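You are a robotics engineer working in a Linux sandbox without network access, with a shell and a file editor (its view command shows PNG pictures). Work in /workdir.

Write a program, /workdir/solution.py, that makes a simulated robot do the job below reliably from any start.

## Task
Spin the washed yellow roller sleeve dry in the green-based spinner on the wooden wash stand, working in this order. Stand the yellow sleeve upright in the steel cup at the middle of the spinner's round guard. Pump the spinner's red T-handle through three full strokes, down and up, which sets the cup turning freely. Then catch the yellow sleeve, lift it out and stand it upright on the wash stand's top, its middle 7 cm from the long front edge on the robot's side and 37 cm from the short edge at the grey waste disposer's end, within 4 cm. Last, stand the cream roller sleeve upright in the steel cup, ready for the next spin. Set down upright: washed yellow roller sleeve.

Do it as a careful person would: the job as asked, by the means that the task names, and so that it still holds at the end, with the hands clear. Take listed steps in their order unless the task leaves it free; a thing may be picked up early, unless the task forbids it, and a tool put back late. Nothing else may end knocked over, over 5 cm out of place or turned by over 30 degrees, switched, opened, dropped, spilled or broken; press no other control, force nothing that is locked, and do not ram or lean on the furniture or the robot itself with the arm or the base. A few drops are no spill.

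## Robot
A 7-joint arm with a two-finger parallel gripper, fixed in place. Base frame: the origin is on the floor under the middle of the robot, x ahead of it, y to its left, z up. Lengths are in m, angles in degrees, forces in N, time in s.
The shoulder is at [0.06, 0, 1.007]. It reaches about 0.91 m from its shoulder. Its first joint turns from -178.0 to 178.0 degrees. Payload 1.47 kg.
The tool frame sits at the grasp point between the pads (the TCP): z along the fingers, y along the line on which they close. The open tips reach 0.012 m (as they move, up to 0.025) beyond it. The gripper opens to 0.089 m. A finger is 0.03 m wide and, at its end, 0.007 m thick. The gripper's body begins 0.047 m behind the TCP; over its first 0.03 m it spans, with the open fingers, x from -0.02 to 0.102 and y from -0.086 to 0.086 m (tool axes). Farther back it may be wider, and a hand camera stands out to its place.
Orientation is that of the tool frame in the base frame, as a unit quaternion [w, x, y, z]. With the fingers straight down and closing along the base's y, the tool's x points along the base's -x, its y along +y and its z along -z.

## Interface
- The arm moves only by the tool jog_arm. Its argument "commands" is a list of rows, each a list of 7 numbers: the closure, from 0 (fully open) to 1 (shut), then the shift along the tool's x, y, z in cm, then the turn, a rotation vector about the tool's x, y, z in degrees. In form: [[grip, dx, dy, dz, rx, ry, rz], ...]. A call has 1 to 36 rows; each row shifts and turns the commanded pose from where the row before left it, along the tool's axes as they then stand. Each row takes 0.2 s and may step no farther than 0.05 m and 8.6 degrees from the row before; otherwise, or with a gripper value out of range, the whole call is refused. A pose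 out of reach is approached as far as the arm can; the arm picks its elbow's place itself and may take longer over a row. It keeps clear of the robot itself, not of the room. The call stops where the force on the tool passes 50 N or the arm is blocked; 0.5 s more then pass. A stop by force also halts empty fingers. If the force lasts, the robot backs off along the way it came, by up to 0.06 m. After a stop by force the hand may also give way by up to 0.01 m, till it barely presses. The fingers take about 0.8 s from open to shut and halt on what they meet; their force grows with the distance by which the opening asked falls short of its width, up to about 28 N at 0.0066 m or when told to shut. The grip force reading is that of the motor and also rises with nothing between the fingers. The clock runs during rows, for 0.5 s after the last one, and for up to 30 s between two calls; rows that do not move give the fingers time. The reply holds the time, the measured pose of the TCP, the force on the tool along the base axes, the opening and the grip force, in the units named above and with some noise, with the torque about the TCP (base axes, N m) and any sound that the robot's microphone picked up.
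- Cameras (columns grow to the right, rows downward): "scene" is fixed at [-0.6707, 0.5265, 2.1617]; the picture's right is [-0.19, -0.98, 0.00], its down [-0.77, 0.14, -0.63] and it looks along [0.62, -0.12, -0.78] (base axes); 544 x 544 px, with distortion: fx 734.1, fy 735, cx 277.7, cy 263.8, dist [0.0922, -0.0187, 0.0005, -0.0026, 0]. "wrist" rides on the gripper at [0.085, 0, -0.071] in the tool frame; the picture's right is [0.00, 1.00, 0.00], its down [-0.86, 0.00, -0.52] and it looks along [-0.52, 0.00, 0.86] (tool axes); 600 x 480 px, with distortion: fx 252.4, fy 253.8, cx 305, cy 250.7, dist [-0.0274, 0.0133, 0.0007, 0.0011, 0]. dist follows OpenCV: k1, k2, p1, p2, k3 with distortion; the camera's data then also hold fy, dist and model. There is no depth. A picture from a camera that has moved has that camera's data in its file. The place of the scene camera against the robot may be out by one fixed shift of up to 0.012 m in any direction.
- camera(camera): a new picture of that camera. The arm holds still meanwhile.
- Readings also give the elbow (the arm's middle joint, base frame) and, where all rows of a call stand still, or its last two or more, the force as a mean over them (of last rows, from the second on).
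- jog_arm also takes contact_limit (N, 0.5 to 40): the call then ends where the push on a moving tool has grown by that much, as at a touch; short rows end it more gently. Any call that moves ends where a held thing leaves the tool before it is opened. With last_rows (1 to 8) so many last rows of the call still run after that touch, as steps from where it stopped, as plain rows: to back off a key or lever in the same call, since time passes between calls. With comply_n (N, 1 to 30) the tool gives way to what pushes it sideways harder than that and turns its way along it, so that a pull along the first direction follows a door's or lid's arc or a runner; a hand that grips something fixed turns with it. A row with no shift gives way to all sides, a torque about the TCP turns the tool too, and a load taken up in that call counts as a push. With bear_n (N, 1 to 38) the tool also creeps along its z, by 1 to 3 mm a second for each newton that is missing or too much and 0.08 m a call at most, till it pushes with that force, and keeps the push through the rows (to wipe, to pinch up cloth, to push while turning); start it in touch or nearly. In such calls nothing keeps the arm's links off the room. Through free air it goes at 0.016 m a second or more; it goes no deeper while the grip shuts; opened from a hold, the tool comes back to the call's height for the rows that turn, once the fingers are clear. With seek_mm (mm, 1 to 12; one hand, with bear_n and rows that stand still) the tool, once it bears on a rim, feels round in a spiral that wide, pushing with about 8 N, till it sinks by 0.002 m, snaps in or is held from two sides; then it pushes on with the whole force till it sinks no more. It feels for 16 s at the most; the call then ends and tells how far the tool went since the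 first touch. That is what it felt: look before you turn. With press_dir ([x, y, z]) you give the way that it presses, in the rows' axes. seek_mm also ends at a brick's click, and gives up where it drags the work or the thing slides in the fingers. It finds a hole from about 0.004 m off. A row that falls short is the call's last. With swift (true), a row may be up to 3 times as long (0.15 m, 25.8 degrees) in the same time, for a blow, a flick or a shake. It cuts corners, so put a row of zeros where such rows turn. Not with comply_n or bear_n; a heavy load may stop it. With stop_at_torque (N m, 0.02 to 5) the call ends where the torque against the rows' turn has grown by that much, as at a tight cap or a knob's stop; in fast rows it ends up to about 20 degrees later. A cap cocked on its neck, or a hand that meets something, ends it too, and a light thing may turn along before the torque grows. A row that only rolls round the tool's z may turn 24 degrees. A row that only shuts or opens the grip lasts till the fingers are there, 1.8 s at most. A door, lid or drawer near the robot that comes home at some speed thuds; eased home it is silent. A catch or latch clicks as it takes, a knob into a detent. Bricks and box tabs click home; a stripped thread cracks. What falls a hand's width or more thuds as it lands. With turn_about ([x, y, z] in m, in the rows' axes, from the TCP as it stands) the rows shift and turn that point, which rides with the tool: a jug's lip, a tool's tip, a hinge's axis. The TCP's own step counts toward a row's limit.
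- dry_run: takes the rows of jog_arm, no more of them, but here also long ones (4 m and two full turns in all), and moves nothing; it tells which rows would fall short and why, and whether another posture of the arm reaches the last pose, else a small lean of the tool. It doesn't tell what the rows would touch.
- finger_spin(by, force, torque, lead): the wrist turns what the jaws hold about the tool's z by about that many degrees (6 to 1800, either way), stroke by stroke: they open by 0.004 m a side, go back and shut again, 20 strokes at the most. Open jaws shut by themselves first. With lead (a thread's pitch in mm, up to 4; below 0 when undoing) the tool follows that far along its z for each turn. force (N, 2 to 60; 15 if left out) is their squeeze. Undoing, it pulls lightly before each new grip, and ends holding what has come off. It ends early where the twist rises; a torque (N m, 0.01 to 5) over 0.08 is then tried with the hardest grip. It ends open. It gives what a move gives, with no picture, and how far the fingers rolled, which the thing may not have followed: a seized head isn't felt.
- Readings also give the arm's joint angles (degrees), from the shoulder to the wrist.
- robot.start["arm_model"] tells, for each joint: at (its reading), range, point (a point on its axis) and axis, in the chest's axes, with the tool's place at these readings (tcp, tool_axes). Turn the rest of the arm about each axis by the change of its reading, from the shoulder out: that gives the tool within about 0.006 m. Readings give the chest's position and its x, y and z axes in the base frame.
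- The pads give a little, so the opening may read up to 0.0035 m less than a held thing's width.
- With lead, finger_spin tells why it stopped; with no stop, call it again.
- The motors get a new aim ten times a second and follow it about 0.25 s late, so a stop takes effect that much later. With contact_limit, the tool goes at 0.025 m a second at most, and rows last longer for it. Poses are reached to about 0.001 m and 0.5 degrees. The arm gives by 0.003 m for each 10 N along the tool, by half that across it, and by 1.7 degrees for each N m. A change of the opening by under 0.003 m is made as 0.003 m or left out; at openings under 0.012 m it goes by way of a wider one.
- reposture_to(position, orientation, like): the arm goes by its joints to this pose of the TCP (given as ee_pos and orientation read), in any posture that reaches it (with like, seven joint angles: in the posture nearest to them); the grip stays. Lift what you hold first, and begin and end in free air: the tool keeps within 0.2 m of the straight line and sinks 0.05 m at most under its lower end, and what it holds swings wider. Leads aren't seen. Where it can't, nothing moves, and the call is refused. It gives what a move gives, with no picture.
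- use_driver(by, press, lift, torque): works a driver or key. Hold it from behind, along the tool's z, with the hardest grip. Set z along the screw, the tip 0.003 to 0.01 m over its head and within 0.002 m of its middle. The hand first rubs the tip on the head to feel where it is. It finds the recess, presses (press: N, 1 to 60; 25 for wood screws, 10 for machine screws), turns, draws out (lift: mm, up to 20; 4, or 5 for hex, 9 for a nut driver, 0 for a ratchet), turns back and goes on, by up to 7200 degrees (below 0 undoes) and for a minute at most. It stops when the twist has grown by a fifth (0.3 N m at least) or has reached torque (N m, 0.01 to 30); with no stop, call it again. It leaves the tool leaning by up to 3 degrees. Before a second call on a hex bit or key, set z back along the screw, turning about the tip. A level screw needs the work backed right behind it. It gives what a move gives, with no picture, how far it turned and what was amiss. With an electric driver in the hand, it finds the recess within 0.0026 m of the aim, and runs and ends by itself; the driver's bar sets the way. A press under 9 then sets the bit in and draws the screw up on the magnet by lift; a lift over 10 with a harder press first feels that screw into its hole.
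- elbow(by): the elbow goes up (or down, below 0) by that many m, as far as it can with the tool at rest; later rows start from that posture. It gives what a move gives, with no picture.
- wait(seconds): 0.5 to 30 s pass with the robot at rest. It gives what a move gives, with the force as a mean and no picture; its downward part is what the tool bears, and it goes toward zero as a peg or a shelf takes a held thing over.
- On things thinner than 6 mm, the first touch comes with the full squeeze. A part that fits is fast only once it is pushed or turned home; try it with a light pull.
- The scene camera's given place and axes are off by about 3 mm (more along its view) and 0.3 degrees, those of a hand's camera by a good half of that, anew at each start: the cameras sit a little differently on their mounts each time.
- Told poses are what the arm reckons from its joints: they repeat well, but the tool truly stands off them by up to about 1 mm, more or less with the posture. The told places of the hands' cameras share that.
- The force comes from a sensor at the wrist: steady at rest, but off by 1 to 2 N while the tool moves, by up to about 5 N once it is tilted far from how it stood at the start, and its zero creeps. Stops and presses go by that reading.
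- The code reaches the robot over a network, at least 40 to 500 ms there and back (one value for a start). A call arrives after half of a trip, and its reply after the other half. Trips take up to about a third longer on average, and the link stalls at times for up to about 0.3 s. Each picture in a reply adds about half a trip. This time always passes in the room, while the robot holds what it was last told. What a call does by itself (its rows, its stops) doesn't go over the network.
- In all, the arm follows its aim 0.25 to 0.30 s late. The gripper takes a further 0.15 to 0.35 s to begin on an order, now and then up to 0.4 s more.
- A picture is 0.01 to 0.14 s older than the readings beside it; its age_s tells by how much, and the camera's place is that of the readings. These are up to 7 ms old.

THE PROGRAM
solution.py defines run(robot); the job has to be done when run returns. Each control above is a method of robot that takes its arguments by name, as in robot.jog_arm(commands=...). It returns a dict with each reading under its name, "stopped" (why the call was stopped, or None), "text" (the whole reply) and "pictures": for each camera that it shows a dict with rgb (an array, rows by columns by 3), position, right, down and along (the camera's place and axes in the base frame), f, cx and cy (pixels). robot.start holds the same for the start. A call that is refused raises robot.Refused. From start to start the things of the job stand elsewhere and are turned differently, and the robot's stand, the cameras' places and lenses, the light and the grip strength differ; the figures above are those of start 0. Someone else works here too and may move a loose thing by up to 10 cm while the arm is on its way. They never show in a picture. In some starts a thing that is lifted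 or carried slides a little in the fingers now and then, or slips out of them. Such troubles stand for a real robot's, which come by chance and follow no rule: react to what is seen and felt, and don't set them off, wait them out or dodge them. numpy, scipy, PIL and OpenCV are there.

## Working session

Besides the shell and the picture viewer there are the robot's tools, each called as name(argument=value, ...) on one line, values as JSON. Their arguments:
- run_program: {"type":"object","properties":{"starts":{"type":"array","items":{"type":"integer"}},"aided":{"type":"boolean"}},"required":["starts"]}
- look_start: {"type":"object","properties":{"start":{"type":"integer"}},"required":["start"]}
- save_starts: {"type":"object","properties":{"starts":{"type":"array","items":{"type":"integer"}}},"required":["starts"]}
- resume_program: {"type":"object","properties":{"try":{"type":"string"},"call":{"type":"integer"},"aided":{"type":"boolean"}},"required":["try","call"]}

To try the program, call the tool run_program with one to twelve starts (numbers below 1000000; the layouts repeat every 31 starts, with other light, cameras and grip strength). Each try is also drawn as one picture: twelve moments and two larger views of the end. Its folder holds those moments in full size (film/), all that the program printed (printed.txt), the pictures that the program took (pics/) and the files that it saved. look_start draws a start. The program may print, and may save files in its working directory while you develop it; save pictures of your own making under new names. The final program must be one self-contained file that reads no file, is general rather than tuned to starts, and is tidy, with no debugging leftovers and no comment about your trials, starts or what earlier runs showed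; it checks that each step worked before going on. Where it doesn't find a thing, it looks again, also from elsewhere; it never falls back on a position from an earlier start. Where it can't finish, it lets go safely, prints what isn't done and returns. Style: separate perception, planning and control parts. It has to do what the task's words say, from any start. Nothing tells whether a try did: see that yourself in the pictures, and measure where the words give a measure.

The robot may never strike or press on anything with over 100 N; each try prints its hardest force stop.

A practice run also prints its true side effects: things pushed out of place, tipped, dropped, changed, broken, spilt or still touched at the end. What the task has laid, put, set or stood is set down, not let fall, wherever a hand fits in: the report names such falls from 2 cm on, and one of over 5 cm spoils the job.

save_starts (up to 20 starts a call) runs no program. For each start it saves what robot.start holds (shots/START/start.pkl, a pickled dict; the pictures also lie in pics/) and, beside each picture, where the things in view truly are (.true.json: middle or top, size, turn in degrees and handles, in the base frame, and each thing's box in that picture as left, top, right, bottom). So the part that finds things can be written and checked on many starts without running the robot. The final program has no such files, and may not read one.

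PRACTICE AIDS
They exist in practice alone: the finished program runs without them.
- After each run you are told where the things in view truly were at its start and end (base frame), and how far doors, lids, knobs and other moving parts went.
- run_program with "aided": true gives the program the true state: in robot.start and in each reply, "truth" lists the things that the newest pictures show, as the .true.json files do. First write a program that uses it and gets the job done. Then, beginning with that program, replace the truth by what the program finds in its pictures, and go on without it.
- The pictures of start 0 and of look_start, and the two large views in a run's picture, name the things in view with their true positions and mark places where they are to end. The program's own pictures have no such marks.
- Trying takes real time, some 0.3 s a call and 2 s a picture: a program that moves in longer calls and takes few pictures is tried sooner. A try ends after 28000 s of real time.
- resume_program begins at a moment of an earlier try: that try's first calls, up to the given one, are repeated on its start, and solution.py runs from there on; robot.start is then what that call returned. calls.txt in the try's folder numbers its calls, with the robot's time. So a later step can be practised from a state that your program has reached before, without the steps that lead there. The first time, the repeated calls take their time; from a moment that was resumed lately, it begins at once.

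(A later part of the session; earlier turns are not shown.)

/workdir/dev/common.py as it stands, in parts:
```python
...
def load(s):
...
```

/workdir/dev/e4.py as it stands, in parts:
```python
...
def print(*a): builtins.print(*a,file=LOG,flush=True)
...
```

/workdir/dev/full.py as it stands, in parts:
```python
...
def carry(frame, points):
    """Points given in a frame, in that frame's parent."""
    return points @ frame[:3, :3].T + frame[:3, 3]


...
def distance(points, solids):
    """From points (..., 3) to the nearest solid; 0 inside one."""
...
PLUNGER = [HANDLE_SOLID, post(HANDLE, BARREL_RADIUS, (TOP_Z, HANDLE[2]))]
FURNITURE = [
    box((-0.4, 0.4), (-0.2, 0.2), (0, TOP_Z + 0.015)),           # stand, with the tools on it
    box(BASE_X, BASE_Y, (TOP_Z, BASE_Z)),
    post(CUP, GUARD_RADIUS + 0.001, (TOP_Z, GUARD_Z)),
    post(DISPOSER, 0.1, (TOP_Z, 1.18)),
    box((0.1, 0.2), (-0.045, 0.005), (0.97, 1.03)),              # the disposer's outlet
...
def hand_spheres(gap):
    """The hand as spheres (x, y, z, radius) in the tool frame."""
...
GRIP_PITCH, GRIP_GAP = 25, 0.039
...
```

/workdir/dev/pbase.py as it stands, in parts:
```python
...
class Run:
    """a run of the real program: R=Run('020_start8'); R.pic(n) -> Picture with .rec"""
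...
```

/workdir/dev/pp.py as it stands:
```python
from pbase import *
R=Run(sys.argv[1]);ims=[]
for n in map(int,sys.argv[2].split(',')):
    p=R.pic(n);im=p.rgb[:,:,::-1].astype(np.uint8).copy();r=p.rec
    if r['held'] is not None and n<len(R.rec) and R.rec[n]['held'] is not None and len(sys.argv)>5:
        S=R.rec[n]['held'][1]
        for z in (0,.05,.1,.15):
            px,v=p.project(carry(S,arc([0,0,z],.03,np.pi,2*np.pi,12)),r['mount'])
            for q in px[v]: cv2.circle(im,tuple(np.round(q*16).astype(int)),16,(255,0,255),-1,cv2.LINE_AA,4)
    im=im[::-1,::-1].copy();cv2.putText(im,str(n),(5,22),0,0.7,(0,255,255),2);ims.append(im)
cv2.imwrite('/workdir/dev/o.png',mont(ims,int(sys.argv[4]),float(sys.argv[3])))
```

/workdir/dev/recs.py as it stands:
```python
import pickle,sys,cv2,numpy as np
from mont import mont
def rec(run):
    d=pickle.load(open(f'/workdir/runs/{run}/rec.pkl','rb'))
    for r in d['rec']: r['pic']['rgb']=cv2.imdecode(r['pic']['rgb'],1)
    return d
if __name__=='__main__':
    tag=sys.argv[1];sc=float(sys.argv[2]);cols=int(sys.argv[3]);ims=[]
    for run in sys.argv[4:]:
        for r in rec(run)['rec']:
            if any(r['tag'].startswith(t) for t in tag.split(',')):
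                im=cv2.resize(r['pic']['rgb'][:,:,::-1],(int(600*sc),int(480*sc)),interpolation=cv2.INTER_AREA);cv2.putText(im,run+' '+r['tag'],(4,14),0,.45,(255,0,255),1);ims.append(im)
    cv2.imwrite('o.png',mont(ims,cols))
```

```bash
cd /workdir; grep -n -E 'follow|bring|feel|grip|stop: [a-zA-Z]' runs/022_start96/log.txt | cut -c1-190 | head -70
```

```text
23:  26.9 c11      > grip yellow P[-0.0417 -0.2163  1.1248]
28:  34.6 c19        = follow pic8 ncc 0.81 slide 0.2 tilt -0.1 dfoot -0.8 gap 0.0405 sq 4.9 (0.3s)
29:  34.6 c19      = bring aim [-0.0084 -0.1467  0.93  ] foot [-0.0078 -0.1478  0.9287] (0.4s)
30:  34.6 c20          jog 13 stop: row 6: the held thing left the tool F [-0.6 -0.1 -0.5] z 1.2164 []
31:  36.6 c21        = follow pic9 ncc 0.63 slide -0.9 tilt 1.2 dfoot 1.3 gap 0.0405 sq 3.9 (0.3s)
32:  39.4 c23        = follow pic10 ncc 0.67 slide -1.5 tilt 0.0 dfoot -1.0 gap 0.0399 sq 3.5 (0.3s)
33:  39.4 c23      = bring aim [-0.0084 -0.1467  1.154 ] foot [-0.0102 -0.1477  1.1536] (0.7s)
34:  43.4 c25        = follow pic11 ncc 0.65 slide -1.8 tilt -0.8 dfoot -2.9 gap 0.0399 sq 3.6 (0.3s)
35:  43.4 c25      = bring aim [-0.1763 -0.1225  1.0625] foot [-0.1736 -0.1256  1.0613] (0.3s)
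36:  46.0 c27        = follow pic12 ncc 0.68 slide -1.7 tilt -0.4 dfoot -1.9 gap 0.0399 sq 2.9 (0.3s)
37:  46.0 c27      = bring aim [-0.2371 -0.0425  1.0625] foot [-0.2373 -0.0416  1.0634] (0.3s)
38:  48.0 c29        = follow pic13 ncc 0.65 slide -1.4 tilt 0.2 dfoot -0.5 gap 0.0399 sq 3.7 (0.3s)
39:  48.0 c29      = bring aim [-0.25  -0.02   1.038] foot [-0.2512 -0.0176  1.0385] (0.3s)
41:  48.0 c29        > feel_for_cup P[-0.25  -0.02   0.952]
42:  48.0 c30            jog 4 stop: row 4: the held thing left the tool F [-0.7 -0.5  1.1] z 1.2278 []
43:  51.4 c32            jog 8 stop: row 3: touch F [-0.2 -0.3  1.3] z 1.2275 []
44:  53.5 c34          = follow pic14 ncc 0.25 slide -15.5 tilt 1.8 dfoot -5.4 gap 0.0399 sq 3.2 (0.4s)
45:  56.6 c37            jog 8 stop: row 8: touch F [-0.1 -0.4  0.8] z 1.2287 []
46:  60.0 c39          = follow pic15 ncc 0.27 slide -14.6 tilt 3.2 dfoot -2.8 gap 0.0396 sq 2.6 (0.4s)
49:  63.3 c42            jog 8 stop: row 3: touch F [-1.  -3.3  0.3] z 1.2434 []
50:  65.5 c44          = follow pic16 ncc 0.28 slide -14.6 tilt 3.1 dfoot -3.1 gap 0.0396 sq 3.0 (0.4s)
53:  68.9 c47            jog 8 stop: row 3: touch F [-3.9 -5.7 -1.4] z 1.2401 []
55:  71.0 c49          = follow pic17 ncc 0.26 slide -14.5 tilt 3.3 dfoot -2.5 gap 0.0396 sq 2.6 (0.4s)
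58:  74.3 c52            jog 8 stop: row 3: touch F [-1.2 -2.8 -0.8] z 1.2409 []
59:  76.5 c54          = follow pic18 ncc 0.28 slide -14.5 tilt 3.4 dfoot -2.2 gap 0.0396 sq 2.4 (0.4s)
62:  79.9 c57            jog 8 stop: row 2: touch F [-0.4 -1.3  0.1] z 1.2387 []
63:  81.9 c59          = follow pic19 ncc 0.27 slide -14.5 tilt 3.2 dfoot -2.6 gap 0.0396 sq 2.6 (0.4s)
66:  85.3 c62            jog 8 stop: row 2: touch F [-0.9 -1.2 -0.2] z 1.2415 []
67:  87.3 c64          = follow pic20 ncc 0.27 slide -14.5 tilt 3.5 dfoot -2.1 gap 0.0396 sq 2.1 (0.4s)
70:  90.7 c67            jog 8 stop: row 3: touch F [-1.2 -2.1 -1.1] z 1.239 []
71:  92.8 c69          = follow pic21 ncc 0.28 slide -14.3 tilt 3.5 dfoot -2.0 gap 0.0396 sq 2.7 (0.4s)
74:  96.2 c72            jog 8 stop: row 4: touch F [-1.4 -1.   0. ] z 1.2382 []
75:  98.5 c74          = follow pic22 ncc 0.26 slide -14.6 tilt 3.2 dfoot -2.6 gap 0.0396 sq 2.6 (0.4s)
78: 101.8 c77            jog 8 stop: row 3: touch F [-1.9 -5.4 -1.3] z 1.2412 []
79: 104.1 c79          = follow pic23 ncc 0.27 slide -14.4 tilt 3.6 dfoot -1.9 gap 0.0396 sq 2.9 (0.4s)
82: 107.4 c82            jog 8 stop: row 3: touch F [-1.6 -3.2 -1.1] z 1.24 []
83: 109.6 c84          = follow pic24 ncc 0.27 slide -14.2 tilt 3.8 dfoot -1.4 gap 0.0396 sq 3.0 (0.4s)
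86: 113.0 c87            jog 8 stop: row 3: touch F [-2.4 -4.3 -2.1] z 1.2402 []
87: 115.2 c89          = follow pic25 ncc 0.28 slide -14.4 tilt 3.4 dfoot -2.3 gap 0.0396 sq 2.2 (0.5s)
90: 118.7 c92            jog 8 stop: row 3: touch F [-2.9 -4.4 -1.4] z 1.2389 []
91: 120.8 c94          = follow pic26 ncc 0.25 slide -14.4 tilt 3.4 dfoot -2.3 gap 0.0396 sq 2.2 (0.5s)
94: 124.2 c97            jog 8 stop: row 3: touch F [-2.3 -4.5 -1.8] z 1.2399 []
95: 126.5 c99          = follow pic27 ncc 0.27 slide -14.6 tilt 3.0 dfoot -3.3 gap 0.0396 sq 2.6 (0.6s)
96: 129.6 c102           jog 8 stop: row 8: touch F [-0.3  0.1  1. ] z 1.2292 []
97: 132.8 c104         = follow pic28 ncc 0.25 slide -14.6 tilt 3.0 dfoot -3.3 gap 0.0396 sq 3.1 (0.6s)
100: 136.4 c107           jog 8 stop: row 3: touch F [-1.  -2.6  0.3] z 1.2438 []
101: 138.5 c109         = follow pic29 ncc 0.27 slide -14.5 tilt 3.4 dfoot -2.0 gap 0.0396 sq 2.6 (0.6s)
104: 142.4 c112           jog 8 stop: row 3: touch F [-0.3 -0.2 -0.4] z 1.2392 []
105: 144.6 c114         = follow pic30 ncc 0.28 slide -14.6 tilt 3.3 dfoot -2.5 gap 0.0396 sq 2.7 (0.6s)
108: 148.3 c117           jog 8 stop: row 4: touch F [-1.7 -5.6 -0.4] z 1.2421 []
109: 150.6 c119         = follow pic31 ncc 0.27 slide -14.4 tilt 3.6 dfoot -1.8 gap 0.0396 sq 2.6 (0.6s)
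111: 154.0 c122           jog 8 stop: row 3: touch F [-1.6 -1.2 -1.1] z 1.2375 []
112: 156.1 c124         = follow pic32 ncc 0.27 slide -14.4 tilt 3.4 dfoot -2.3 gap 0.0396 sq 2.4 (0.6s)
115: 160.0 c127           jog 8 stop: row 4: touch F [-1.7 -3.8  0.2] z 1.2449 []
116: 162.4 c129         = follow pic33 ncc 0.26 slide -14.9 tilt 3.1 dfoot -2.6 gap 0.0396 sq 3.0 (0.6s)
119: 166.0 c132           jog 8 stop: row 4: touch F [-3.9 -8.3 -2.8] z 1.2389 []
121: 168.3 c134         = follow pic34 ncc 0.26 slide -15.1 tilt 2.5 dfoot -3.8 gap 0.0396 sq 2.2 (0.5s)
124: 171.8 c137           jog 8 stop: row 3: touch F [-1.9 -3.9 -1.6] z 1.2411 []
125: 173.9 c139         = follow pic35 ncc 0.25 slide -15.1 tilt 2.5 dfoot -3.8 gap 0.0396 sq 2.8 (0.5s)
126: 177.0 c142           jog 8 stop: row 8: touch F [0.  0.1 0.6] z 1.2287 []
127: 180.3 c144         = follow pic36 ncc 0.26 slide -14.6 tilt 3.4 dfoot -1.9 gap 0.0396 sq 2.0 (0.5s)
130: 183.7 c147           jog 8 stop: row 3: touch F [-0.9 -1.5  0.2] z 1.2425 []
131: 185.9 c149         = follow pic37 ncc 0.23 slide -14.6 tilt 3.4 dfoot -1.9 gap 0.0396 sq 2.6 (0.5s)
134: 189.6 c152           jog 8 stop: row 3: touch F [-1.5 -3.9 -0.7] z 1.2393 []
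135: 191.7 c154         = follow pic38 ncc 0.25 slide -14.6 tilt 3.4 dfoot -1.9 gap 0.0396 sq 3.0 (0.4s)
138: 195.0 c157           jog 8 stop: row 3: touch F [-0.5  0.6  0. ] z 1.2419 []
139: 197.3 c159         = follow pic39 ncc 0.27 slide -14.6 tilt 3.4 dfoot -2.0 gap 0.0396 sq 2.7 (0.5s)
140: 200.3 c162           jog 8 stop: row 7: touch F [-0.3  0.4  0.7] z 1.2318 []
141: 203.2 c164         = follow pic40 ncc 0.25 slide -14.4 tilt 3.6 dfoot -1.5 gap 0.0396 sq 2.8 (0.6s)
144: 207.1 c167           jog 8 stop: row 3: touch F [-1.3 -2.6  0.2] z 1.2443 []
```

```bash
cd /workdir/dev; export OMP_NUM_THREADS=1 OPENBLAS_NUM_THREADS=1; python pp.py 022_start96 8,13,14,15,40,41 0.9 3 d
```

```text
(no output)
```

View /workdir/dev/o.png

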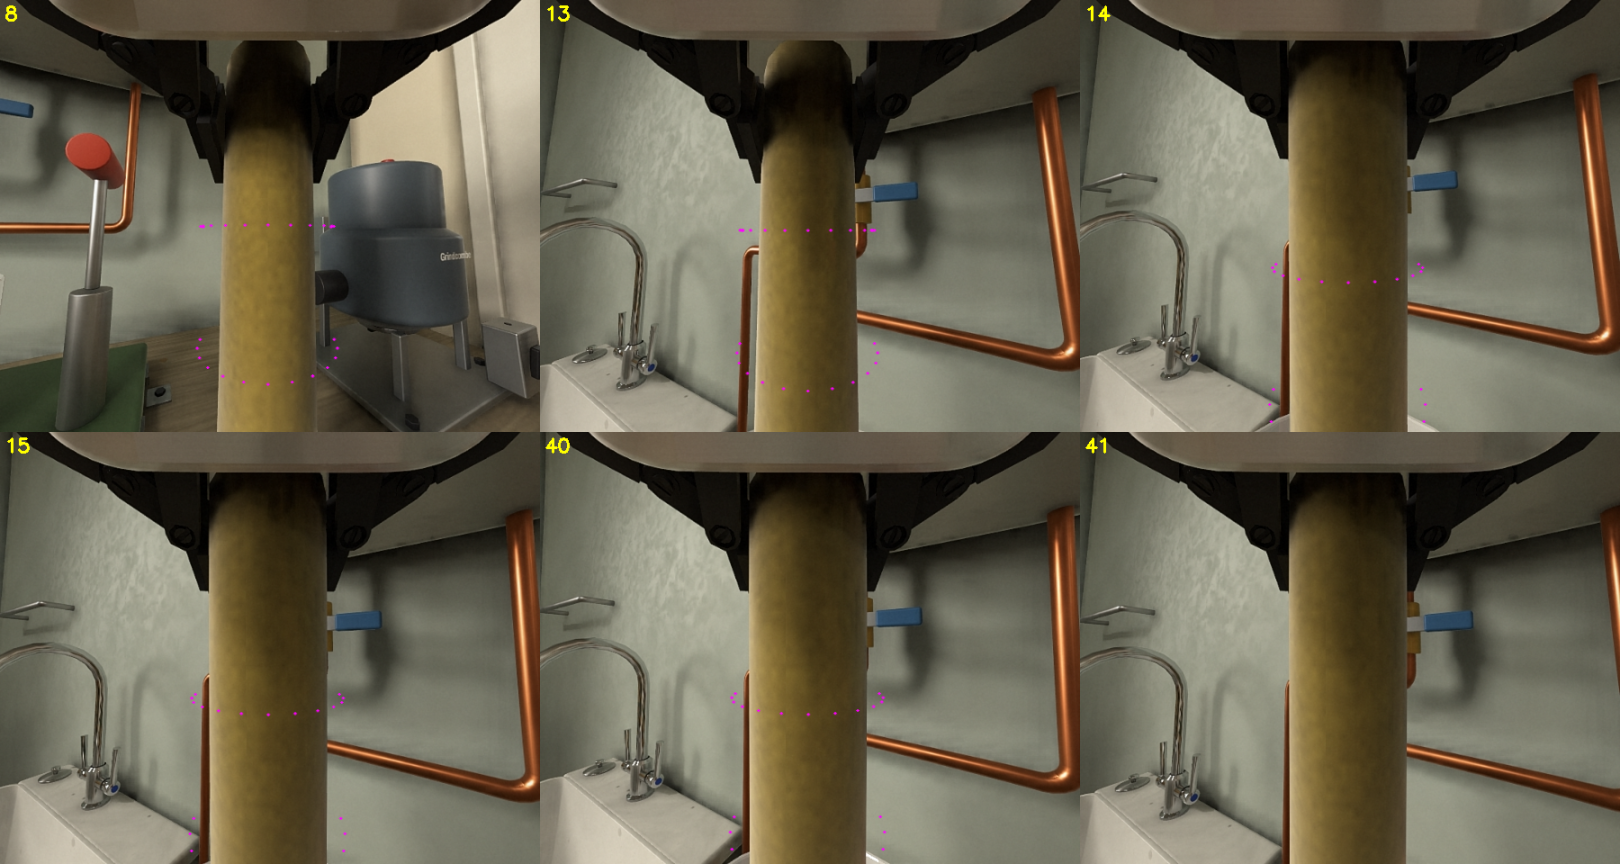

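```bash
cd /workdir; sed -n 40,62p runs/022_start96/log.txt | cut -c1-200; sed -n 140,165p runs/022_start96/log.txt | cut -c1-200; sed -n 28,46p runs/022_start96/calls.txt | cut -c1-260; ls runs/022_start96 runs/022_start96/film
```

```text
  48.0 c29      > set_down P[-0.25  -0.02   0.952]
  48.0 c29        > feel_for_cup P[-0.25  -0.02   0.952]
  48.0 c30            jog 4 stop: row 4: the held thing left the tool F [-0.7 -0.5  1.1] z 1.2278 []
  51.4 c32            jog 8 stop: row 3: touch F [-0.2 -0.3  1.3] z 1.2275 []
  53.5 c34          = follow pic14 ncc 0.25 slide -15.5 tilt 1.8 dfoot -5.4 gap 0.0399 sq 3.2 (0.4s)
  56.6 c37            jog 8 stop: row 8: touch F [-0.1 -0.4  0.8] z 1.2287 []
  60.0 c39          = follow pic15 ncc 0.27 slide -14.6 tilt 3.2 dfoot -2.8 gap 0.0396 sq 2.6 (0.4s)
  60.0 c40            jog 4 stop:  F [ -4.6 -15.4  -2.2] z 1.2429 []
  61.9 c41            jog 4 stop:  F [ -7.5 -26.4  -2.9] z 1.2429 []
  63.3 c42            jog 8 stop: row 3: touch F [-1.  -3.3  0.3] z 1.2434 []
  65.5 c44          = follow pic16 ncc 0.28 slide -14.6 tilt 3.1 dfoot -3.1 gap 0.0396 sq 3.0 (0.4s)
  65.5 c45            jog 4 stop:  F [-3.5 -8.2 -2.6] z 1.2389 []
  67.5 c46            jog 4 stop:  F [ -4.5 -10.7  -3.7] z 1.2396 []
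  68.9 c47            jog 8 stop: row 3: touch F [-3.9 -5.7 -1.4] z 1.2401 []
  70.0 c48            jog 2 stop:  F [-5.3 -9.8 -2.6] z 1.2398 []
  71.0 c49          = follow pic17 ncc 0.26 slide -14.5 tilt 3.3 dfoot -2.5 gap 0.0396 sq 2.6 (0.4s)
  71.0 c50            jog 4 stop:  F [ -7.5 -17.7  -4.3] z 1.2409 []
  72.9 c51            jog 4 stop:  F [-10.3 -26.4  -5.6] z 1.2406 []
  74.3 c52            jog 8 stop: row 3: touch F [-1.2 -2.8 -0.8] z 1.2409 []
  76.5 c54          = follow pic18 ncc 0.28 slide -14.5 tilt 3.4 dfoot -2.2 gap 0.0396 sq 2.4 (0.4s)
  76.5 c55            jog 4 stop:  F [-8.4 -4.8 -1.1] z 1.239 []
  78.5 c56            jog 4 stop:  F [-14.9  -6.8  -2.8] z 1.2388 []
  79.9 c57            jog 8 stop: row 2: touch F [-0.4 -1.3  0.1] z 1.2387 []
 200.3 c162           jog 8 stop: row 7: touch F [-0.3  0.4  0.7] z 1.2318 []
 203.2 c164         = follow pic40 ncc 0.25 slide -14.4 tilt 3.6 dfoot -1.5 gap 0.0396 sq 2.8 (0.6s)
 203.2 c165           jog 5 stop:  F [ -5.5 -18.5  -2.8] z 1.2439 []
 205.5 c166           jog 5 stop:  F [-10.3 -32.3  -3.5] z 1.2434 []
 207.1 c167           jog 8 stop: row 3: touch F [-1.3 -2.6  0.2] z 1.2443 []
 209.3 c169         = follow pic41 ncc 0.26 slide -15.0 tilt 2.6 dfoot -3.7 gap 0.0396 sq 2.6 (0.6s)
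 212.7 c172           jog 8 stop:  F [-0.3  0.2 -0.2] z 1.2235 []
 214.9 c172       > lower 0.9520
 214.9 c173           jog 18 stop: row 17: touch F [-0.2  0.3  0.8] z 1.1625 []
 218.9 c173       = lower True foot [-0.2444 -0.0257  0.9514] (0.0s)
 218.9 c173     > release P[-0.2105 -0.0888  1.1881]
 223.1 c175   > look_over
 223.1 c175     > view arr(7, 3) [0.3500, 0.6000]
 223.1 c175       = plan [1, 1.0000, 1.8292] vias [0] (0.3s)
 226.6 c177     = search_sleeve yellow pic42 True [1.0000] [-0.2509 -0.0171  0.952 ] (0.0s)
 226.6 c177     = search_sleeve cream pic42 True [0.9176] [-0.2564 -0.158   0.9   ] (0.0s)
 226.6 c177 > pump
 226.6 c177   = plan [1, 0.9710, 4.9077] vias [0] (0.4s)
 235.1 c180   > stroke 1.1629 0.0800
 235.1 c181       jog 9 stop:  F [ 0.  -3.8 19.5] z 1.0997 []
 237.5 c182       jog 5 stop:  F [-1.  -5.8 23.4] z 1.0834 ['heard: thud']
 239.1 c183       jog 2 stop:  F [-1.3 -7.4 28.4] z 1.0833 []
 241.9 c185     = handle_is_up pic43 True [[0.0005], 24, 19] (0.0s)
 241.9 c185   = stroke [0.0998, 0.0796] (0.1s)
 243.1 c186   > stroke 1.1629 0.0998
 243.1 c187       jog 10 stop:  F [-1.9 -8.5 23.7] z 1.0834 ['heard: thud']
28 48.0 s jog_arm
29 48.1 s camera
30 50.3 s jog_arm
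31 51.4 s jog_arm
32 52.4 s jog_arm
33 53.5 s jog_arm
34 53.5 s camera
35 55.6 s jog_arm
36 56.6 s jog_arm
37 59.0 s jog_arm
38 60.0 s jog_arm
39 60.0 s camera
40 61.9 s jog_arm
41 63.3 s jog_arm
42 64.5 s jog_arm
43 65.5 s jog_arm
44 65.5 s camera
45 67.5 s jog_arm
46 68.9 s jog_arm
runs/022_start96:
calls.txt
film
film.png
log.txt
pics
printed.txt
rec.pkl
solution.py

runs/022_start96/film:
00_0s.png
01_27s.png
02_46s.png
03_67s.png
04_89s.png
05_106s.png
06_135s.png
07_160s.png
08_202s.png
09_253s.png
10_307s.png
11_362s.png
```

```bash
cd /workdir/runs/022_start96/film; python -c "
import cv2,numpy as np
ims=[cv2.imread(f) for f in ['02_46s.png','03_67s.png','04_89s.png','07_160s.png']]
print([i.shape for i in ims])
cv2.imwrite('/workdir/dev/o.png',np.vstack([np.hstack(ims[:2]),np.hstack(ims[2:])]))"
```

```text
[(400, 640, 3), (400, 640, 3), (400, 640, 3), (400, 640, 3)]
```

View /workdir/dev/o.png

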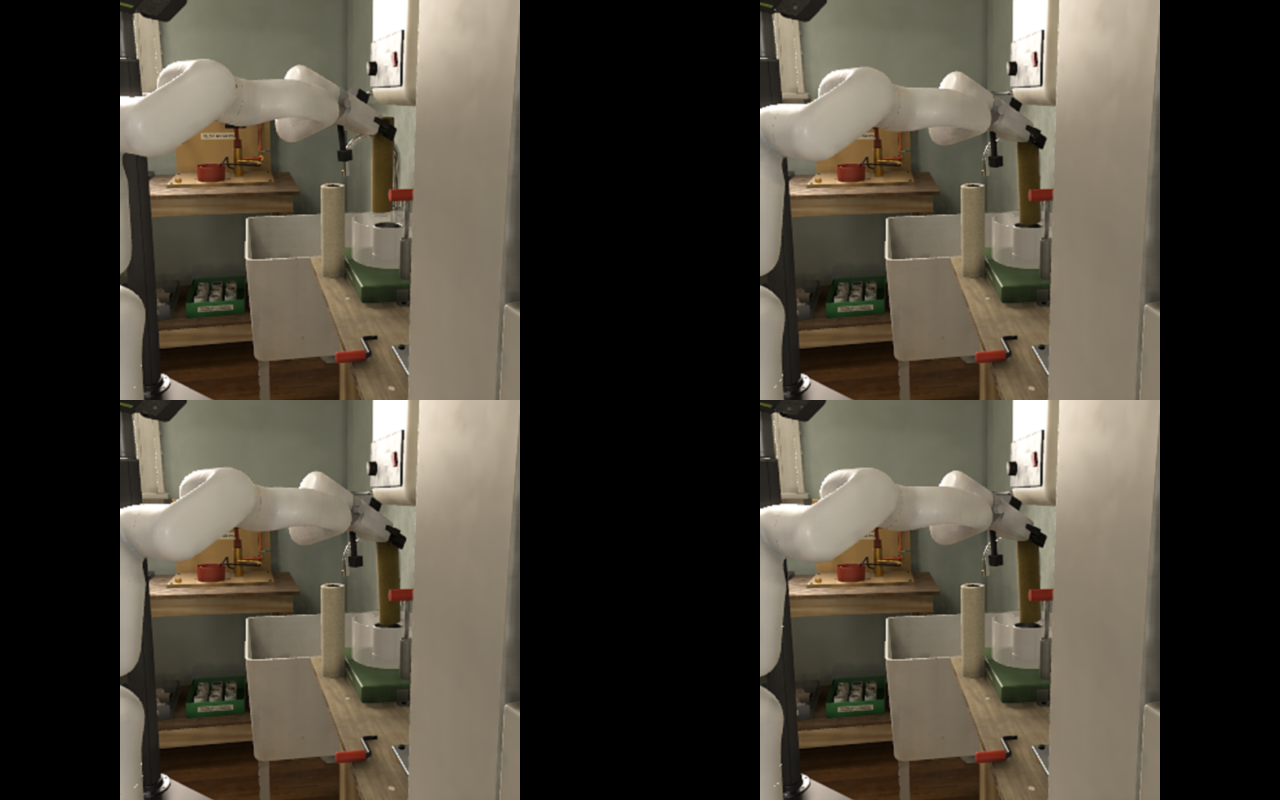

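```bash
cd /workdir/runs/022_start96/film; python -c "
import cv2,numpy as np
ims=[cv2.resize(cv2.imread(f)[70:280,330:430],None,fx=4,fy=4,interpolation=cv2.INTER_CUBIC) for f in ['02_46s.png','03_67s.png','04_89s.png','08_202s.png']]
cv2.imwrite('/workdir/dev/o.png',np.hstack(ims))"
```

```text
(no output)
```

View /workdir/dev/o.png

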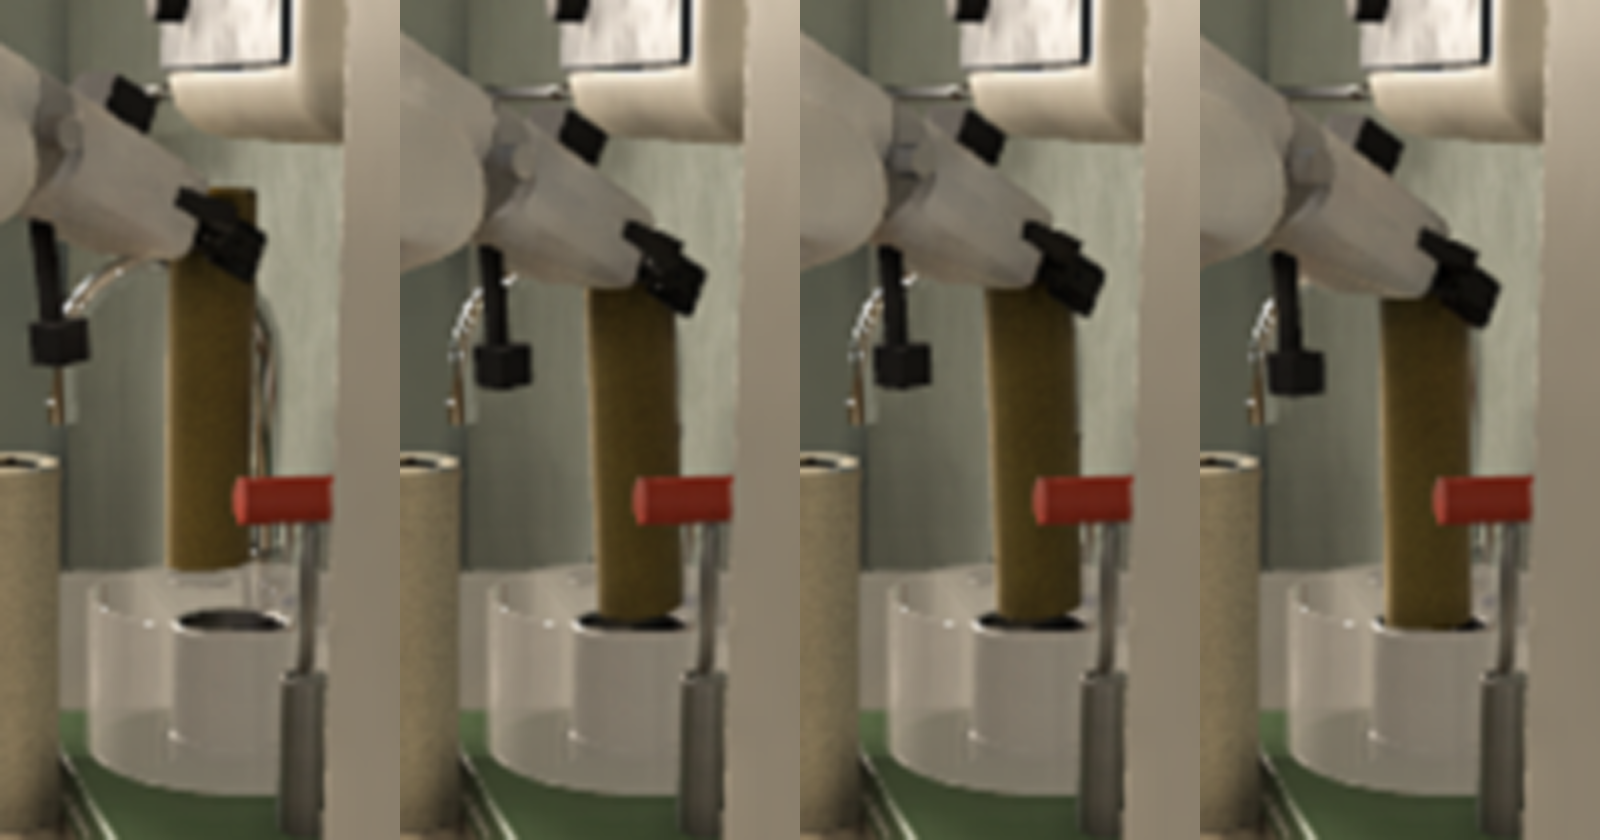

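```bash
cd /workdir/dev; cat > z6.py <<'E'
from pbase import *
R=Run('022_start96')
for n in (12,13,14,15,16,17,18,19,27,28,40,41):
    r=R.rec[n-1];T=np.linalg.inv(r['stand'])@r['tool']
    sp=hand_spheres(GRIP_GAP);m=carry(T,sp[:,:3]);d=[(distance(m,[s])-sp[:,3]).min() for s in FURNITURE+PLUNGER]
    z=T[:3,2];k=np.argmin(d);j=np.argmin(distance(m,[(FURNITURE+PLUNGER)[k]])-sp[:,3])
    print(n,T[:3,3],'pitch %.1f yaw %.1f'%(np.degrees(-np.arcsin(z[2])),np.degrees(np.arctan2(-z[0],z[1]))),'room %.4f solid %d'%(min(d),k),sp[j],m[j],np.degrees(r['joints']).round())
S=r['stand'];print(np.degrees(np.arctan2(S[1,0],S[0,0])))
for F in ([-7.5,-26.4,-2.9],[-14.9,-6.8,-2.8],[-10.3,-32.3,-3.5]): print(S[:3,:3].T@F)
E
python z6.py
```

```text
12 [-0.234 -0.048  1.261] pitch 24.2 yaw 29.8 room 0.0307 solid 5 [-0.04   0.    -0.095  0.02 ] [-0.199 -0.109  1.337] [  92.    1.  -12.  102.  -22.   12. -156.]
13 [-0.247 -0.025  1.236] pitch 24.2 yaw 29.8 room 0.0178 solid 5 [-0.04   0.    -0.095  0.02 ] [-0.212 -0.086  1.312] [  91.    6.  -12.  100.  -21.    9. -156.]
14 [-0.247 -0.024  1.228] pitch 25.2 yaw 30.0 room 0.0217 solid 5 [-0.04   0.    -0.095  0.02 ] [-0.213 -0.084  1.304] [  90.    7.  -11.  100.  -20.    9. -158.]
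15 [-0.251 -0.018  1.241] pitch 27.0 yaw 29.8 room 0.0048 solid 5 [-0.04   0.    -0.095  0.02 ] [-0.218 -0.075  1.319] [  88.    8.   -9.   95.  -15.   15. -162.]
16 [-0.255 -0.015  1.24 ] pitch 25.8 yaw 29.9 room 0.0054 solid 5 [-0.04   0.    -0.095  0.02 ] [-0.221 -0.074  1.317] [  88.    9.   -9.   95.  -17.   13. -160.]
17 [-0.256 -0.018  1.24 ] pitch 27.8 yaw 30.1 room 0.0037 solid 5 [-0.04   0.    -0.095  0.02 ] [-0.224 -0.074  1.319] [  87.    9.   -7.   93.  -15.   16. -162.]
18 [-0.258 -0.016  1.24 ] pitch 27.0 yaw 29.9 room 0.0044 solid 5 [-0.04   0.    -0.095  0.02 ] [-0.225 -0.074  1.318] [  87.    9.   -7.   94.  -16.   15. -161.]
19 [-0.256 -0.016  1.239] pitch 27.6 yaw 29.6 room 0.0043 solid 5 [-0.04   0.    -0.095  0.02 ] [-0.224 -0.074  1.319] [  87.    9.   -6.   94.  -16.   16. -162.]
27 [-0.256 -0.016  1.24 ] pitch 26.6 yaw 30.1 room 0.0048 solid 5 [-0.04   0.    -0.095  0.02 ] [-0.222 -0.074  1.318] [  83.    9.   -3.   94.  -18.   14. -160.]
28 [-0.254 -0.018  1.239] pitch 28.1 yaw 30.0 room 0.0042 solid 5 [-0.04   0.    -0.095  0.02 ] [-0.221 -0.074  1.319] [  82.    8.   -2.   94.  -16.   16. -161.]
40 [-0.252 -0.02   1.24 ] pitch 28.4 yaw 29.8 room 0.0049 solid 5 [-0.04   0.    -0.095  0.02 ] [-0.22  -0.076  1.32 ] [  76.    8.    4.   94.  -19.   17. -160.]
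41 [-0.26  -0.015  1.24 ] pitch 25.8 yaw 30.1 room 0.0051 solid 5 [-0.04   0.    -0.095  0.02 ] [-0.226 -0.074  1.317] [  77.   10.    4.   94.  -22.   14. -156.]
-45.02359847821743
[ 13.374 -23.965  -2.9  ]
[ -5.721 -15.347  -2.8  ]
[ 15.569 -30.116  -3.5  ]
```

```bash
cd /workdir/dev; cat > z7.py <<'E'
from pbase import *
import re
for d in sorted(glob.glob('/workdir/runs/02*')):
    name=os.path.basename(d);R=Run(name);rooms=[]
    sp=hand_spheres(GRIP_GAP)
    for r in R.rec:
        if r['held'] is not None:
            T=np.linalg.inv(r['stand'])@r['tool'];m=carry(T,sp[:,:3])
            rooms.append((distance(m,FURNITURE[5:8])-sp[:,3]).min())
    big=[];mode=None
    for l in open(d+'/log.txt'):
        if '> pump' in l: mode='pump'
        if '> put' in l: mode='put'
        m=re.search(r'jog .* F \[(.*?)\]',l)
        if m and mode!='pump':
            F=np.array(m.group(1).split(),float)
            if np.linalg.norm(F)>5: big.append((l.split()[1],round(np.linalg.norm(F))))
    print(name,np.sort(rooms)[:3].round(4) if rooms else '',big[:6])
E
python z7.py
```

```text
020_start1 [0.025 0.027 0.028] []
020_start8 [0.006 0.007 0.009] []
021_start124 [0.023 0.023 0.023] []
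021_start126 [0.014 0.019 0.022] []
021_start127 [0.01  0.016 0.022] []
021_start128 [0.025 0.025 0.027] [('c84', 5)]
021_start129 [0.022 0.023 0.026] []
021_start130 [0.022 0.024 0.026] []
021_start131 [0.024 0.025 0.026] [('c33', 6), ('c88', 6), ('c90', 6), ('c92', 6), ('c93', 7), ('c94', 7)]
021_start136 [0.025 0.026 0.026] []
021_start14  []
021_start146 [0.023 0.024 0.025] []
021_start15 [0.013 0.02  0.022] []
021_start96  []
022_start132 [0.018 0.022 0.024] []
022_start133 [0.018 0.02  0.025] []
022_start134 [0.024 0.026 0.026] []
022_start135 [0.021 0.023 0.026] []
022_start137 [0.023 0.024 0.024] []
022_start14 [0.02  0.023 0.025] []
022_start140 [0.024 0.024 0.027] []
022_start141 [0.023 0.025 0.026] []
022_start142  []
022_start143 [0.025 0.025 0.026] []
022_start45 [0.012 0.018 0.02 ] []
022_start96 [0.003 0.004 0.004] [('c40', 16), ('c41', 28), ('c45', 9), ('c46', 12), ('c47', 7), ('c48', 11)]
```

```bash
cd /workdir; grep -n -E 'follow|feel|grip|stop: [a-zA-Z]' runs/022_start45/log.txt | cut -c1-150 | head -64
```

```text
23:  15.9 c9       > grip yellow P[-0.0817 -0.2392  1.1086]
28:  23.3 c17        = follow pic8 ncc 0.71 slide 0.1 tilt 0.5 dfoot 1.5 gap 0.0404 sq 3.1 (0.4s)
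30:  27.0 c19        = follow pic9 ncc 0.70 slide -0.8 tilt 0.3 dfoot 0.8 gap 0.0404 sq 2.4 (0.3s)
32:  31.3 c21        = follow pic10 ncc 0.69 slide -0.8 tilt 0.1 dfoot 0.5 gap 0.0404 sq 2.7 (0.3s)
34:  33.8 c23        = follow pic11 ncc 0.65 slide -6.0 tilt 2.5 dfoot 7.0 gap 0.0400 sq 2.0 (0.3s)
35:  35.6 c25        = follow pic12 ncc 0.66 slide -5.7 tilt 3.1 dfoot 8.1 gap 0.0400 sq 2.5 (0.3s)
37:  38.3 c27        = follow pic13 ncc 0.66 slide -6.0 tilt 2.6 dfoot 7.3 gap 0.0400 sq 2.5 (0.3s)
39:  40.4 c29        = follow pic14 ncc 0.65 slide -5.9 tilt 2.9 dfoot 7.8 gap 0.0400 sq 2.7 (0.3s)
42:  40.4 c29        > feel_for_cup P[-0.25  -0.02   0.952]
43:  43.2 c32            jog 8 stop: row 6: touch F [-0.1 -0.3  0.4] z 1.2245 []
44:  46.1 c34          = follow pic15 ncc 0.65 slide -5.9 tilt 2.5 dfoot 6.9 gap 0.0400 sq 2.6 (0.3s)
45:  48.6 c37            jog 8 stop: row 7: touch F [-0.1 -0.2  0.4] z 1.2228 []
46:  51.6 c39          = follow pic16 ncc 0.64 slide -5.0 tilt 0.6 dfoot 4.8 gap 0.0400 sq 2.4 (0.4s)
47:  53.6 c41            jog 8 stop: row 6: touch F [0.2 0.1 0.7] z 1.2237 []
48:  56.4 c43          = follow pic17 ncc 0.64 slide -4.6 tilt 1.4 dfoot 6.8 gap 0.0400 sq 3.2 (0.4s)
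49:  59.4 c46            jog 8 stop: row 6: touch F [ 0.  -0.2  0.5] z 1.2229 []
50:  62.1 c48          = follow pic18 ncc 0.66 slide -4.7 tilt 0.8 dfoot 5.3 gap 0.0400 sq 2.8 (0.4s)
51:  64.7 c51            jog 8 stop: row 6: touch F [ 0.2 -0.1  0.5] z 1.2238 []
52:  67.5 c53          = follow pic19 ncc 0.64 slide -4.7 tilt 0.7 dfoot 5.2 gap 0.0400 sq 1.6 (0.4s)
53:  70.5 c56            jog 8 stop: row 6: touch F [ 0.3 -0.2  0.2] z 1.2226 []
54:  73.3 c58          = follow pic20 ncc 0.65 slide -4.5 tilt 0.4 dfoot 4.2 gap 0.0400 sq 2.6 (0.5s)
55:  75.9 c61            jog 8 stop: row 6: touch F [ 0.  -0.3  0.9] z 1.2235 []
56:  78.7 c63          = follow pic21 ncc 0.63 slide -4.3 tilt 1.1 dfoot 5.8 gap 0.0400 sq 2.8 (0.4s)
57:  81.3 c66            jog 8 stop: row 6: touch F [ 0.2 -0.3  0.5] z 1.2222 []
58:  84.1 c68          = follow pic22 ncc 0.66 slide -4.4 tilt 0.5 dfoot 4.4 gap 0.0400 sq 2.6 (0.5s)
59:  84.1 c69            jog 8 stop: row 7: touch F [ 0.3 -0.6  0.2] z 1.2223 []
60:  87.7 c71          = follow pic23 ncc 0.67 slide -4.5 tilt -0.3 dfoot 2.1 gap 0.0400 sq 2.2 (0.4s)
61:  90.7 c74            jog 8 stop: row 6: touch F [0.1 0.1 0.5] z 1.2228 []
62:  93.6 c76          = follow pic24 ncc 0.63 slide -4.1 tilt 0.6 dfoot 4.4 gap 0.0400 sq 2.3 (0.5s)
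63:  96.6 c79            jog 8 stop: row 6: touch F [ 0.2 -0.4  0.2] z 1.222 []
64:  99.5 c81          = follow pic25 ncc 0.65 slide -4.0 tilt -0.2 dfoot 2.1 gap 0.0400 sq 2.5 (0.5s)
65: 102.5 c84            jog 8 stop: row 6: touch F [ 0.  -0.1  0.6] z 1.2229 []
66: 105.3 c86          = follow pic26 ncc 0.64 slide -3.9 tilt 0.1 dfoot 2.7 gap 0.0400 sq 2.6 (0.5s)
67: 108.4 c89            jog 8 stop: row 6: touch F [ 0.3 -0.6  0.1] z 1.2218 []
68: 111.2 c91          = follow pic27 ncc 0.63 slide -4.0 tilt -0.6 dfoot 0.8 gap 0.0400 sq 2.4 (0.5s)
69: 113.9 c94            jog 8 stop: row 6: touch F [-0.1 -0.1  0.3] z 1.2224 []
70: 116.6 c96          = follow pic28 ncc 0.64 slide -3.7 tilt 0.0 dfoot 2.2 gap 0.0400 sq 2.3 (0.6s)
71: 119.8 c99            jog 8 stop: row 6: touch F [ 0.2 -0.1  0. ] z 1.222 []
72: 122.7 c101         = follow pic29 ncc 0.66 slide -3.4 tilt 0.2 dfoot 2.8 gap 0.0400 sq 2.5 (0.6s)
73: 125.8 c104           jog 8 stop: row 5: touch F [0.3 0.  0.3] z 1.223 []
74: 128.5 c106         = follow pic30 ncc 0.64 slide -3.6 tilt -0.4 dfoot 1.0 gap 0.0400 sq 1.9 (0.6s)
75: 131.7 c109           jog 8 stop: row 6: touch F [ 0.2 -0.5  0.5] z 1.2215 []
76: 134.4 c111         = follow pic31 ncc 0.65 slide -3.3 tilt -0.1 dfoot 1.7 gap 0.0400 sq 2.7 (0.5s)
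77: 137.6 c114           jog 8 stop: row 5: touch F [-0.3 -0.3  0.6] z 1.2227 []
78: 140.2 c116         = follow pic32 ncc 0.65 slide -3.6 tilt -0.7 dfoot 0.4 gap 0.0400 sq 2.1 (0.6s)
79: 143.4 c119           jog 8 stop: row 6: touch F [ 0.1 -0.4  0.2] z 1.2217 []
80: 146.2 c121         = follow pic33 ncc 0.64 slide -3.6 tilt -1.3 dfoot -1.2 gap 0.0400 sq 3.2 (0.6s)
81: 149.3 c124           jog 8 stop: row 6: touch F [0.  0.1 0.2] z 1.2218 []
82: 152.1 c126         = follow pic34 ncc 0.64 slide -3.1 tilt -0.1 dfoot 1.5 gap 0.0400 sq 2.6 (0.6s)
83: 155.3 c129           jog 8 stop: row 6: touch F [ 0.3 -0.5  0.1] z 1.221 []
84: 158.2 c131         = follow pic35 ncc 0.66 slide -3.1 tilt -0.7 dfoot -0.2 gap 0.0400 sq 2.1 (0.6s)
87: 163.6 c135           jog 18 stop: row 14: touch F [ 0.2 -0.1  0.7] z 1.156 []
119: 216.8 c160     > grip yellow P[-0.278  -0.0958  1.188 ]
124: 224.2 c168       = follow pic44 ncc 0.68 slide 0.3 tilt 0.5 dfoot 1.0 gap 0.0408 sq 3.9 (0.6s)
126: 226.8 c170       = follow pic45 ncc 0.71 slide 0.3 tilt 0.2 dfoot 0.2 gap 0.0404 sq 3.8 (0.5s)
128: 229.1 c172       = follow pic46 ncc 0.68 slide 0.2 tilt 0.1 dfoot 0.0 gap 0.0404 sq 3.7 (0.5s)
130: 232.1 c174       = follow pic47 ncc 0.68 slide 0.3 tilt 0.4 dfoot 0.6 gap 0.0408 sq 3.6 (0.5s)
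132: 234.8 c176       = follow pic48 ncc 0.71 slide 0.1 tilt -0.3 dfoot -1.0 gap 0.0404 sq 3.5 (0.6s)
134: 238.2 c178       = follow pic49 ncc 0.66 slide 0.3 tilt 0.2 dfoot 0.2 gap 0.0404 sq 3.7 (0.6s)
136: 242.4 c180       = follow pic50 ncc 0.66 slide 0.2 tilt -0.0 dfoot -0.6 gap 0.0404 sq 4.0 (0.6s)
139: 246.3 c182         = follow pic51 ncc 0.62 slide 0.0 tilt -0.2 dfoot -0.9 gap 0.0404 sq 3.9 (0.5s)
142: 246.3 c183           jog 10 stop: row 9: touch F [0.2 0.  0.5] z 1.096 []
153: 261.4 c188     > grip cream P[-0.2381 -0.2578  1.1464]
158: 270.2 c197       = follow pic56 ncc 0.89 slide -0.0 tilt -0.0 dfoot 0.2 gap 0.0408 sq 5.0 (0.6s)
```

```bash
cd /workdir/dev; cat common.py | head -40; grep -E 'fit_stand|sight_sleeve|search_sleeve' ../runs/022_start45/log.txt | cut -c1-190 | head -20; python - <<'E'
import json,glob
for f in glob.glob('/workdir/shots/45/pics/*true.json')[:1]:
    for t in json.load(open(f)): print(t)
E
```

```text
import json,pickle,numpy as np,cv2
def load(s):
    d=pickle.load(open(f'/workdir/shots/{s}/start.pkl','rb'))
    th={}
    for c in ('scene','wrist'):
        for t in json.load(open(f'/workdir/shots/{s}/pics/000_{c}.true.json'))['things']:
            th[t['name']]=t
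    if 'wash stand top' not in th and 'roller spinner cup' not in th: yawd=load(s%31)[1]['wash stand top']['yaw'] if 'wash stand top' in load(s%31)[1] else load(s%31)[1]['roller spinner cup']['yaw']
    else: yawd=th['wash stand top']['yaw'] if 'wash stand top' in th else th['roller spinner cup']['yaw']
    yaw=np.radians(yawd)
    R=np.array([[np.cos(yaw),-np.sin(yaw),0],[np.sin(yaw),np.cos(yaw),0],[0,0,1]])
    if 'wash stand top' in th: c=np.array(th['wash stand top']['top'])
    else: c=np.array(th['roller spinner plunger']['centre'])-R@[-0.1,-0.02,0.222]
    c=c.copy(); c[2]=0
    return d,th,R,c
def proj(p,P):
    P=np.asarray(P,float); q=P-p['position']
    x=q@p['right'];y=q@p['down'];z=q@p['along']
    x=x/z;y=y/z;r2=x*x+y*y;k1,k2,p1,p2,k3=p['dist']
    g=1+k1*r2+k2*r2*r2+k3*r2**3
    xd=x*g+2*p1*x*y+p2*(r2+2*x*x); yd=y*g+p1*(r2+2*y*y)+2*p2*x*y
    return np.stack([p['f']*xd+p['cx'],p['fy']*yd+p['cy']],-1)
def ray(p,uv):
    K=np.array([[p['f'],0,p['cx']],[0,p['fy'],p['cy']],[0,0,1]])
    n=cv2.undistortPoints(np.asarray(uv,float).reshape(-1,1,2),K,np.array(p['dist'],float)).reshape(-1,2)
    d=n[:,:1]*p['right']+n[:,1:]*p['down']+p['along']
    return d/np.linalg.norm(d,axis=1,keepdims=True)
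   3.7 c2     = fit_stand True [[48 24], [39 24]] cup(base) [ 0.5434 -0.3879  0.952 ] yaw -134.98 (0.1s)
   3.7 c2   = search_sleeve yellow pic1 True [0.9647] [-0.0093 -0.1657  0.9   ] (0.2s)
   3.7 c2   = search_sleeve cream pic1 True [0.9882] [-0.2239 -0.1648  0.9   ] (0.2s)
   9.2 c6     = fit_stand True [[118  72], [118  72]] cup(base) [ 0.5439 -0.3896  0.952 ] yaw -135.00 (0.2s)
  11.8 c8     = search_sleeve yellow pic4 True [0.9176] [-0.0094 -0.1661  0.9   ] (0.0s)
  11.8 c8     = search_sleeve cream pic4 True [0.9059] [-0.2241 -0.165   0.9   ] (0.0s)
  15.9 c10        = sight_sleeve yellow [-0.0088 -0.167   0.9   ] base [ 0.2694 -0.4562  0.9   ] (0.0s)
  18.3 c12        = sight_sleeve yellow [-0.0086 -0.1659  0.9   ] base [ 0.27   -0.4571  0.9   ] (0.0s)
 174.5 c139     = search_sleeve yellow pic36 True [0.9828] [-0.2466 -0.0222  0.952 ] (0.0s)
 174.5 c139     = search_sleeve cream pic36 True [0.8706] [-0.2239 -0.1654  0.9   ] (0.0s)
 209.8 c159     = search_sleeve yellow pic40 True [0.8136] [-0.2456 -0.0225  0.952 ] (0.0s)
 209.8 c159     = search_sleeve cream pic40 True [0.9647] [-0.2244 -0.167   0.9   ] (0.0s)
 216.8 c161       = sight_sleeve yellow [-0.2477 -0.0205  0.952 ] base [ 0.542  -0.3909  0.952 ] (0.1s)
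 219.2 c163       = sight_sleeve yellow [-0.2472 -0.0184  0.952 ] base [ 0.543  -0.3927  0.952 ] (0.1s)
 257.1 c187     = search_sleeve yellow pic52 True [0.8824] [ 0.0269 -0.1324  0.9   ] (0.0s)
 257.1 c187     = search_sleeve cream pic52 True [0.9529] [-0.224  -0.1658  0.9   ] (0.0s)
 261.4 c189       = sight_sleeve cream [-0.2246 -0.1681  0.9   ] base [ 0.4212 -0.3029  0.9   ] (0.1s)
 263.7 c191       = sight_sleeve cream [-0.2245 -0.1652  0.9   ] base [ 0.4232 -0.305   0.9   ] (0.1s)
 297.2 c213     = search_sleeve yellow pic61 True [0.8824] [ 0.0278 -0.1313  0.9   ] (0.0s)
 297.2 c213     = search_sleeve cream pic61 True [0.9831] [-0.2484 -0.0231  0.952 ] (0.0s)
time_s
things
```

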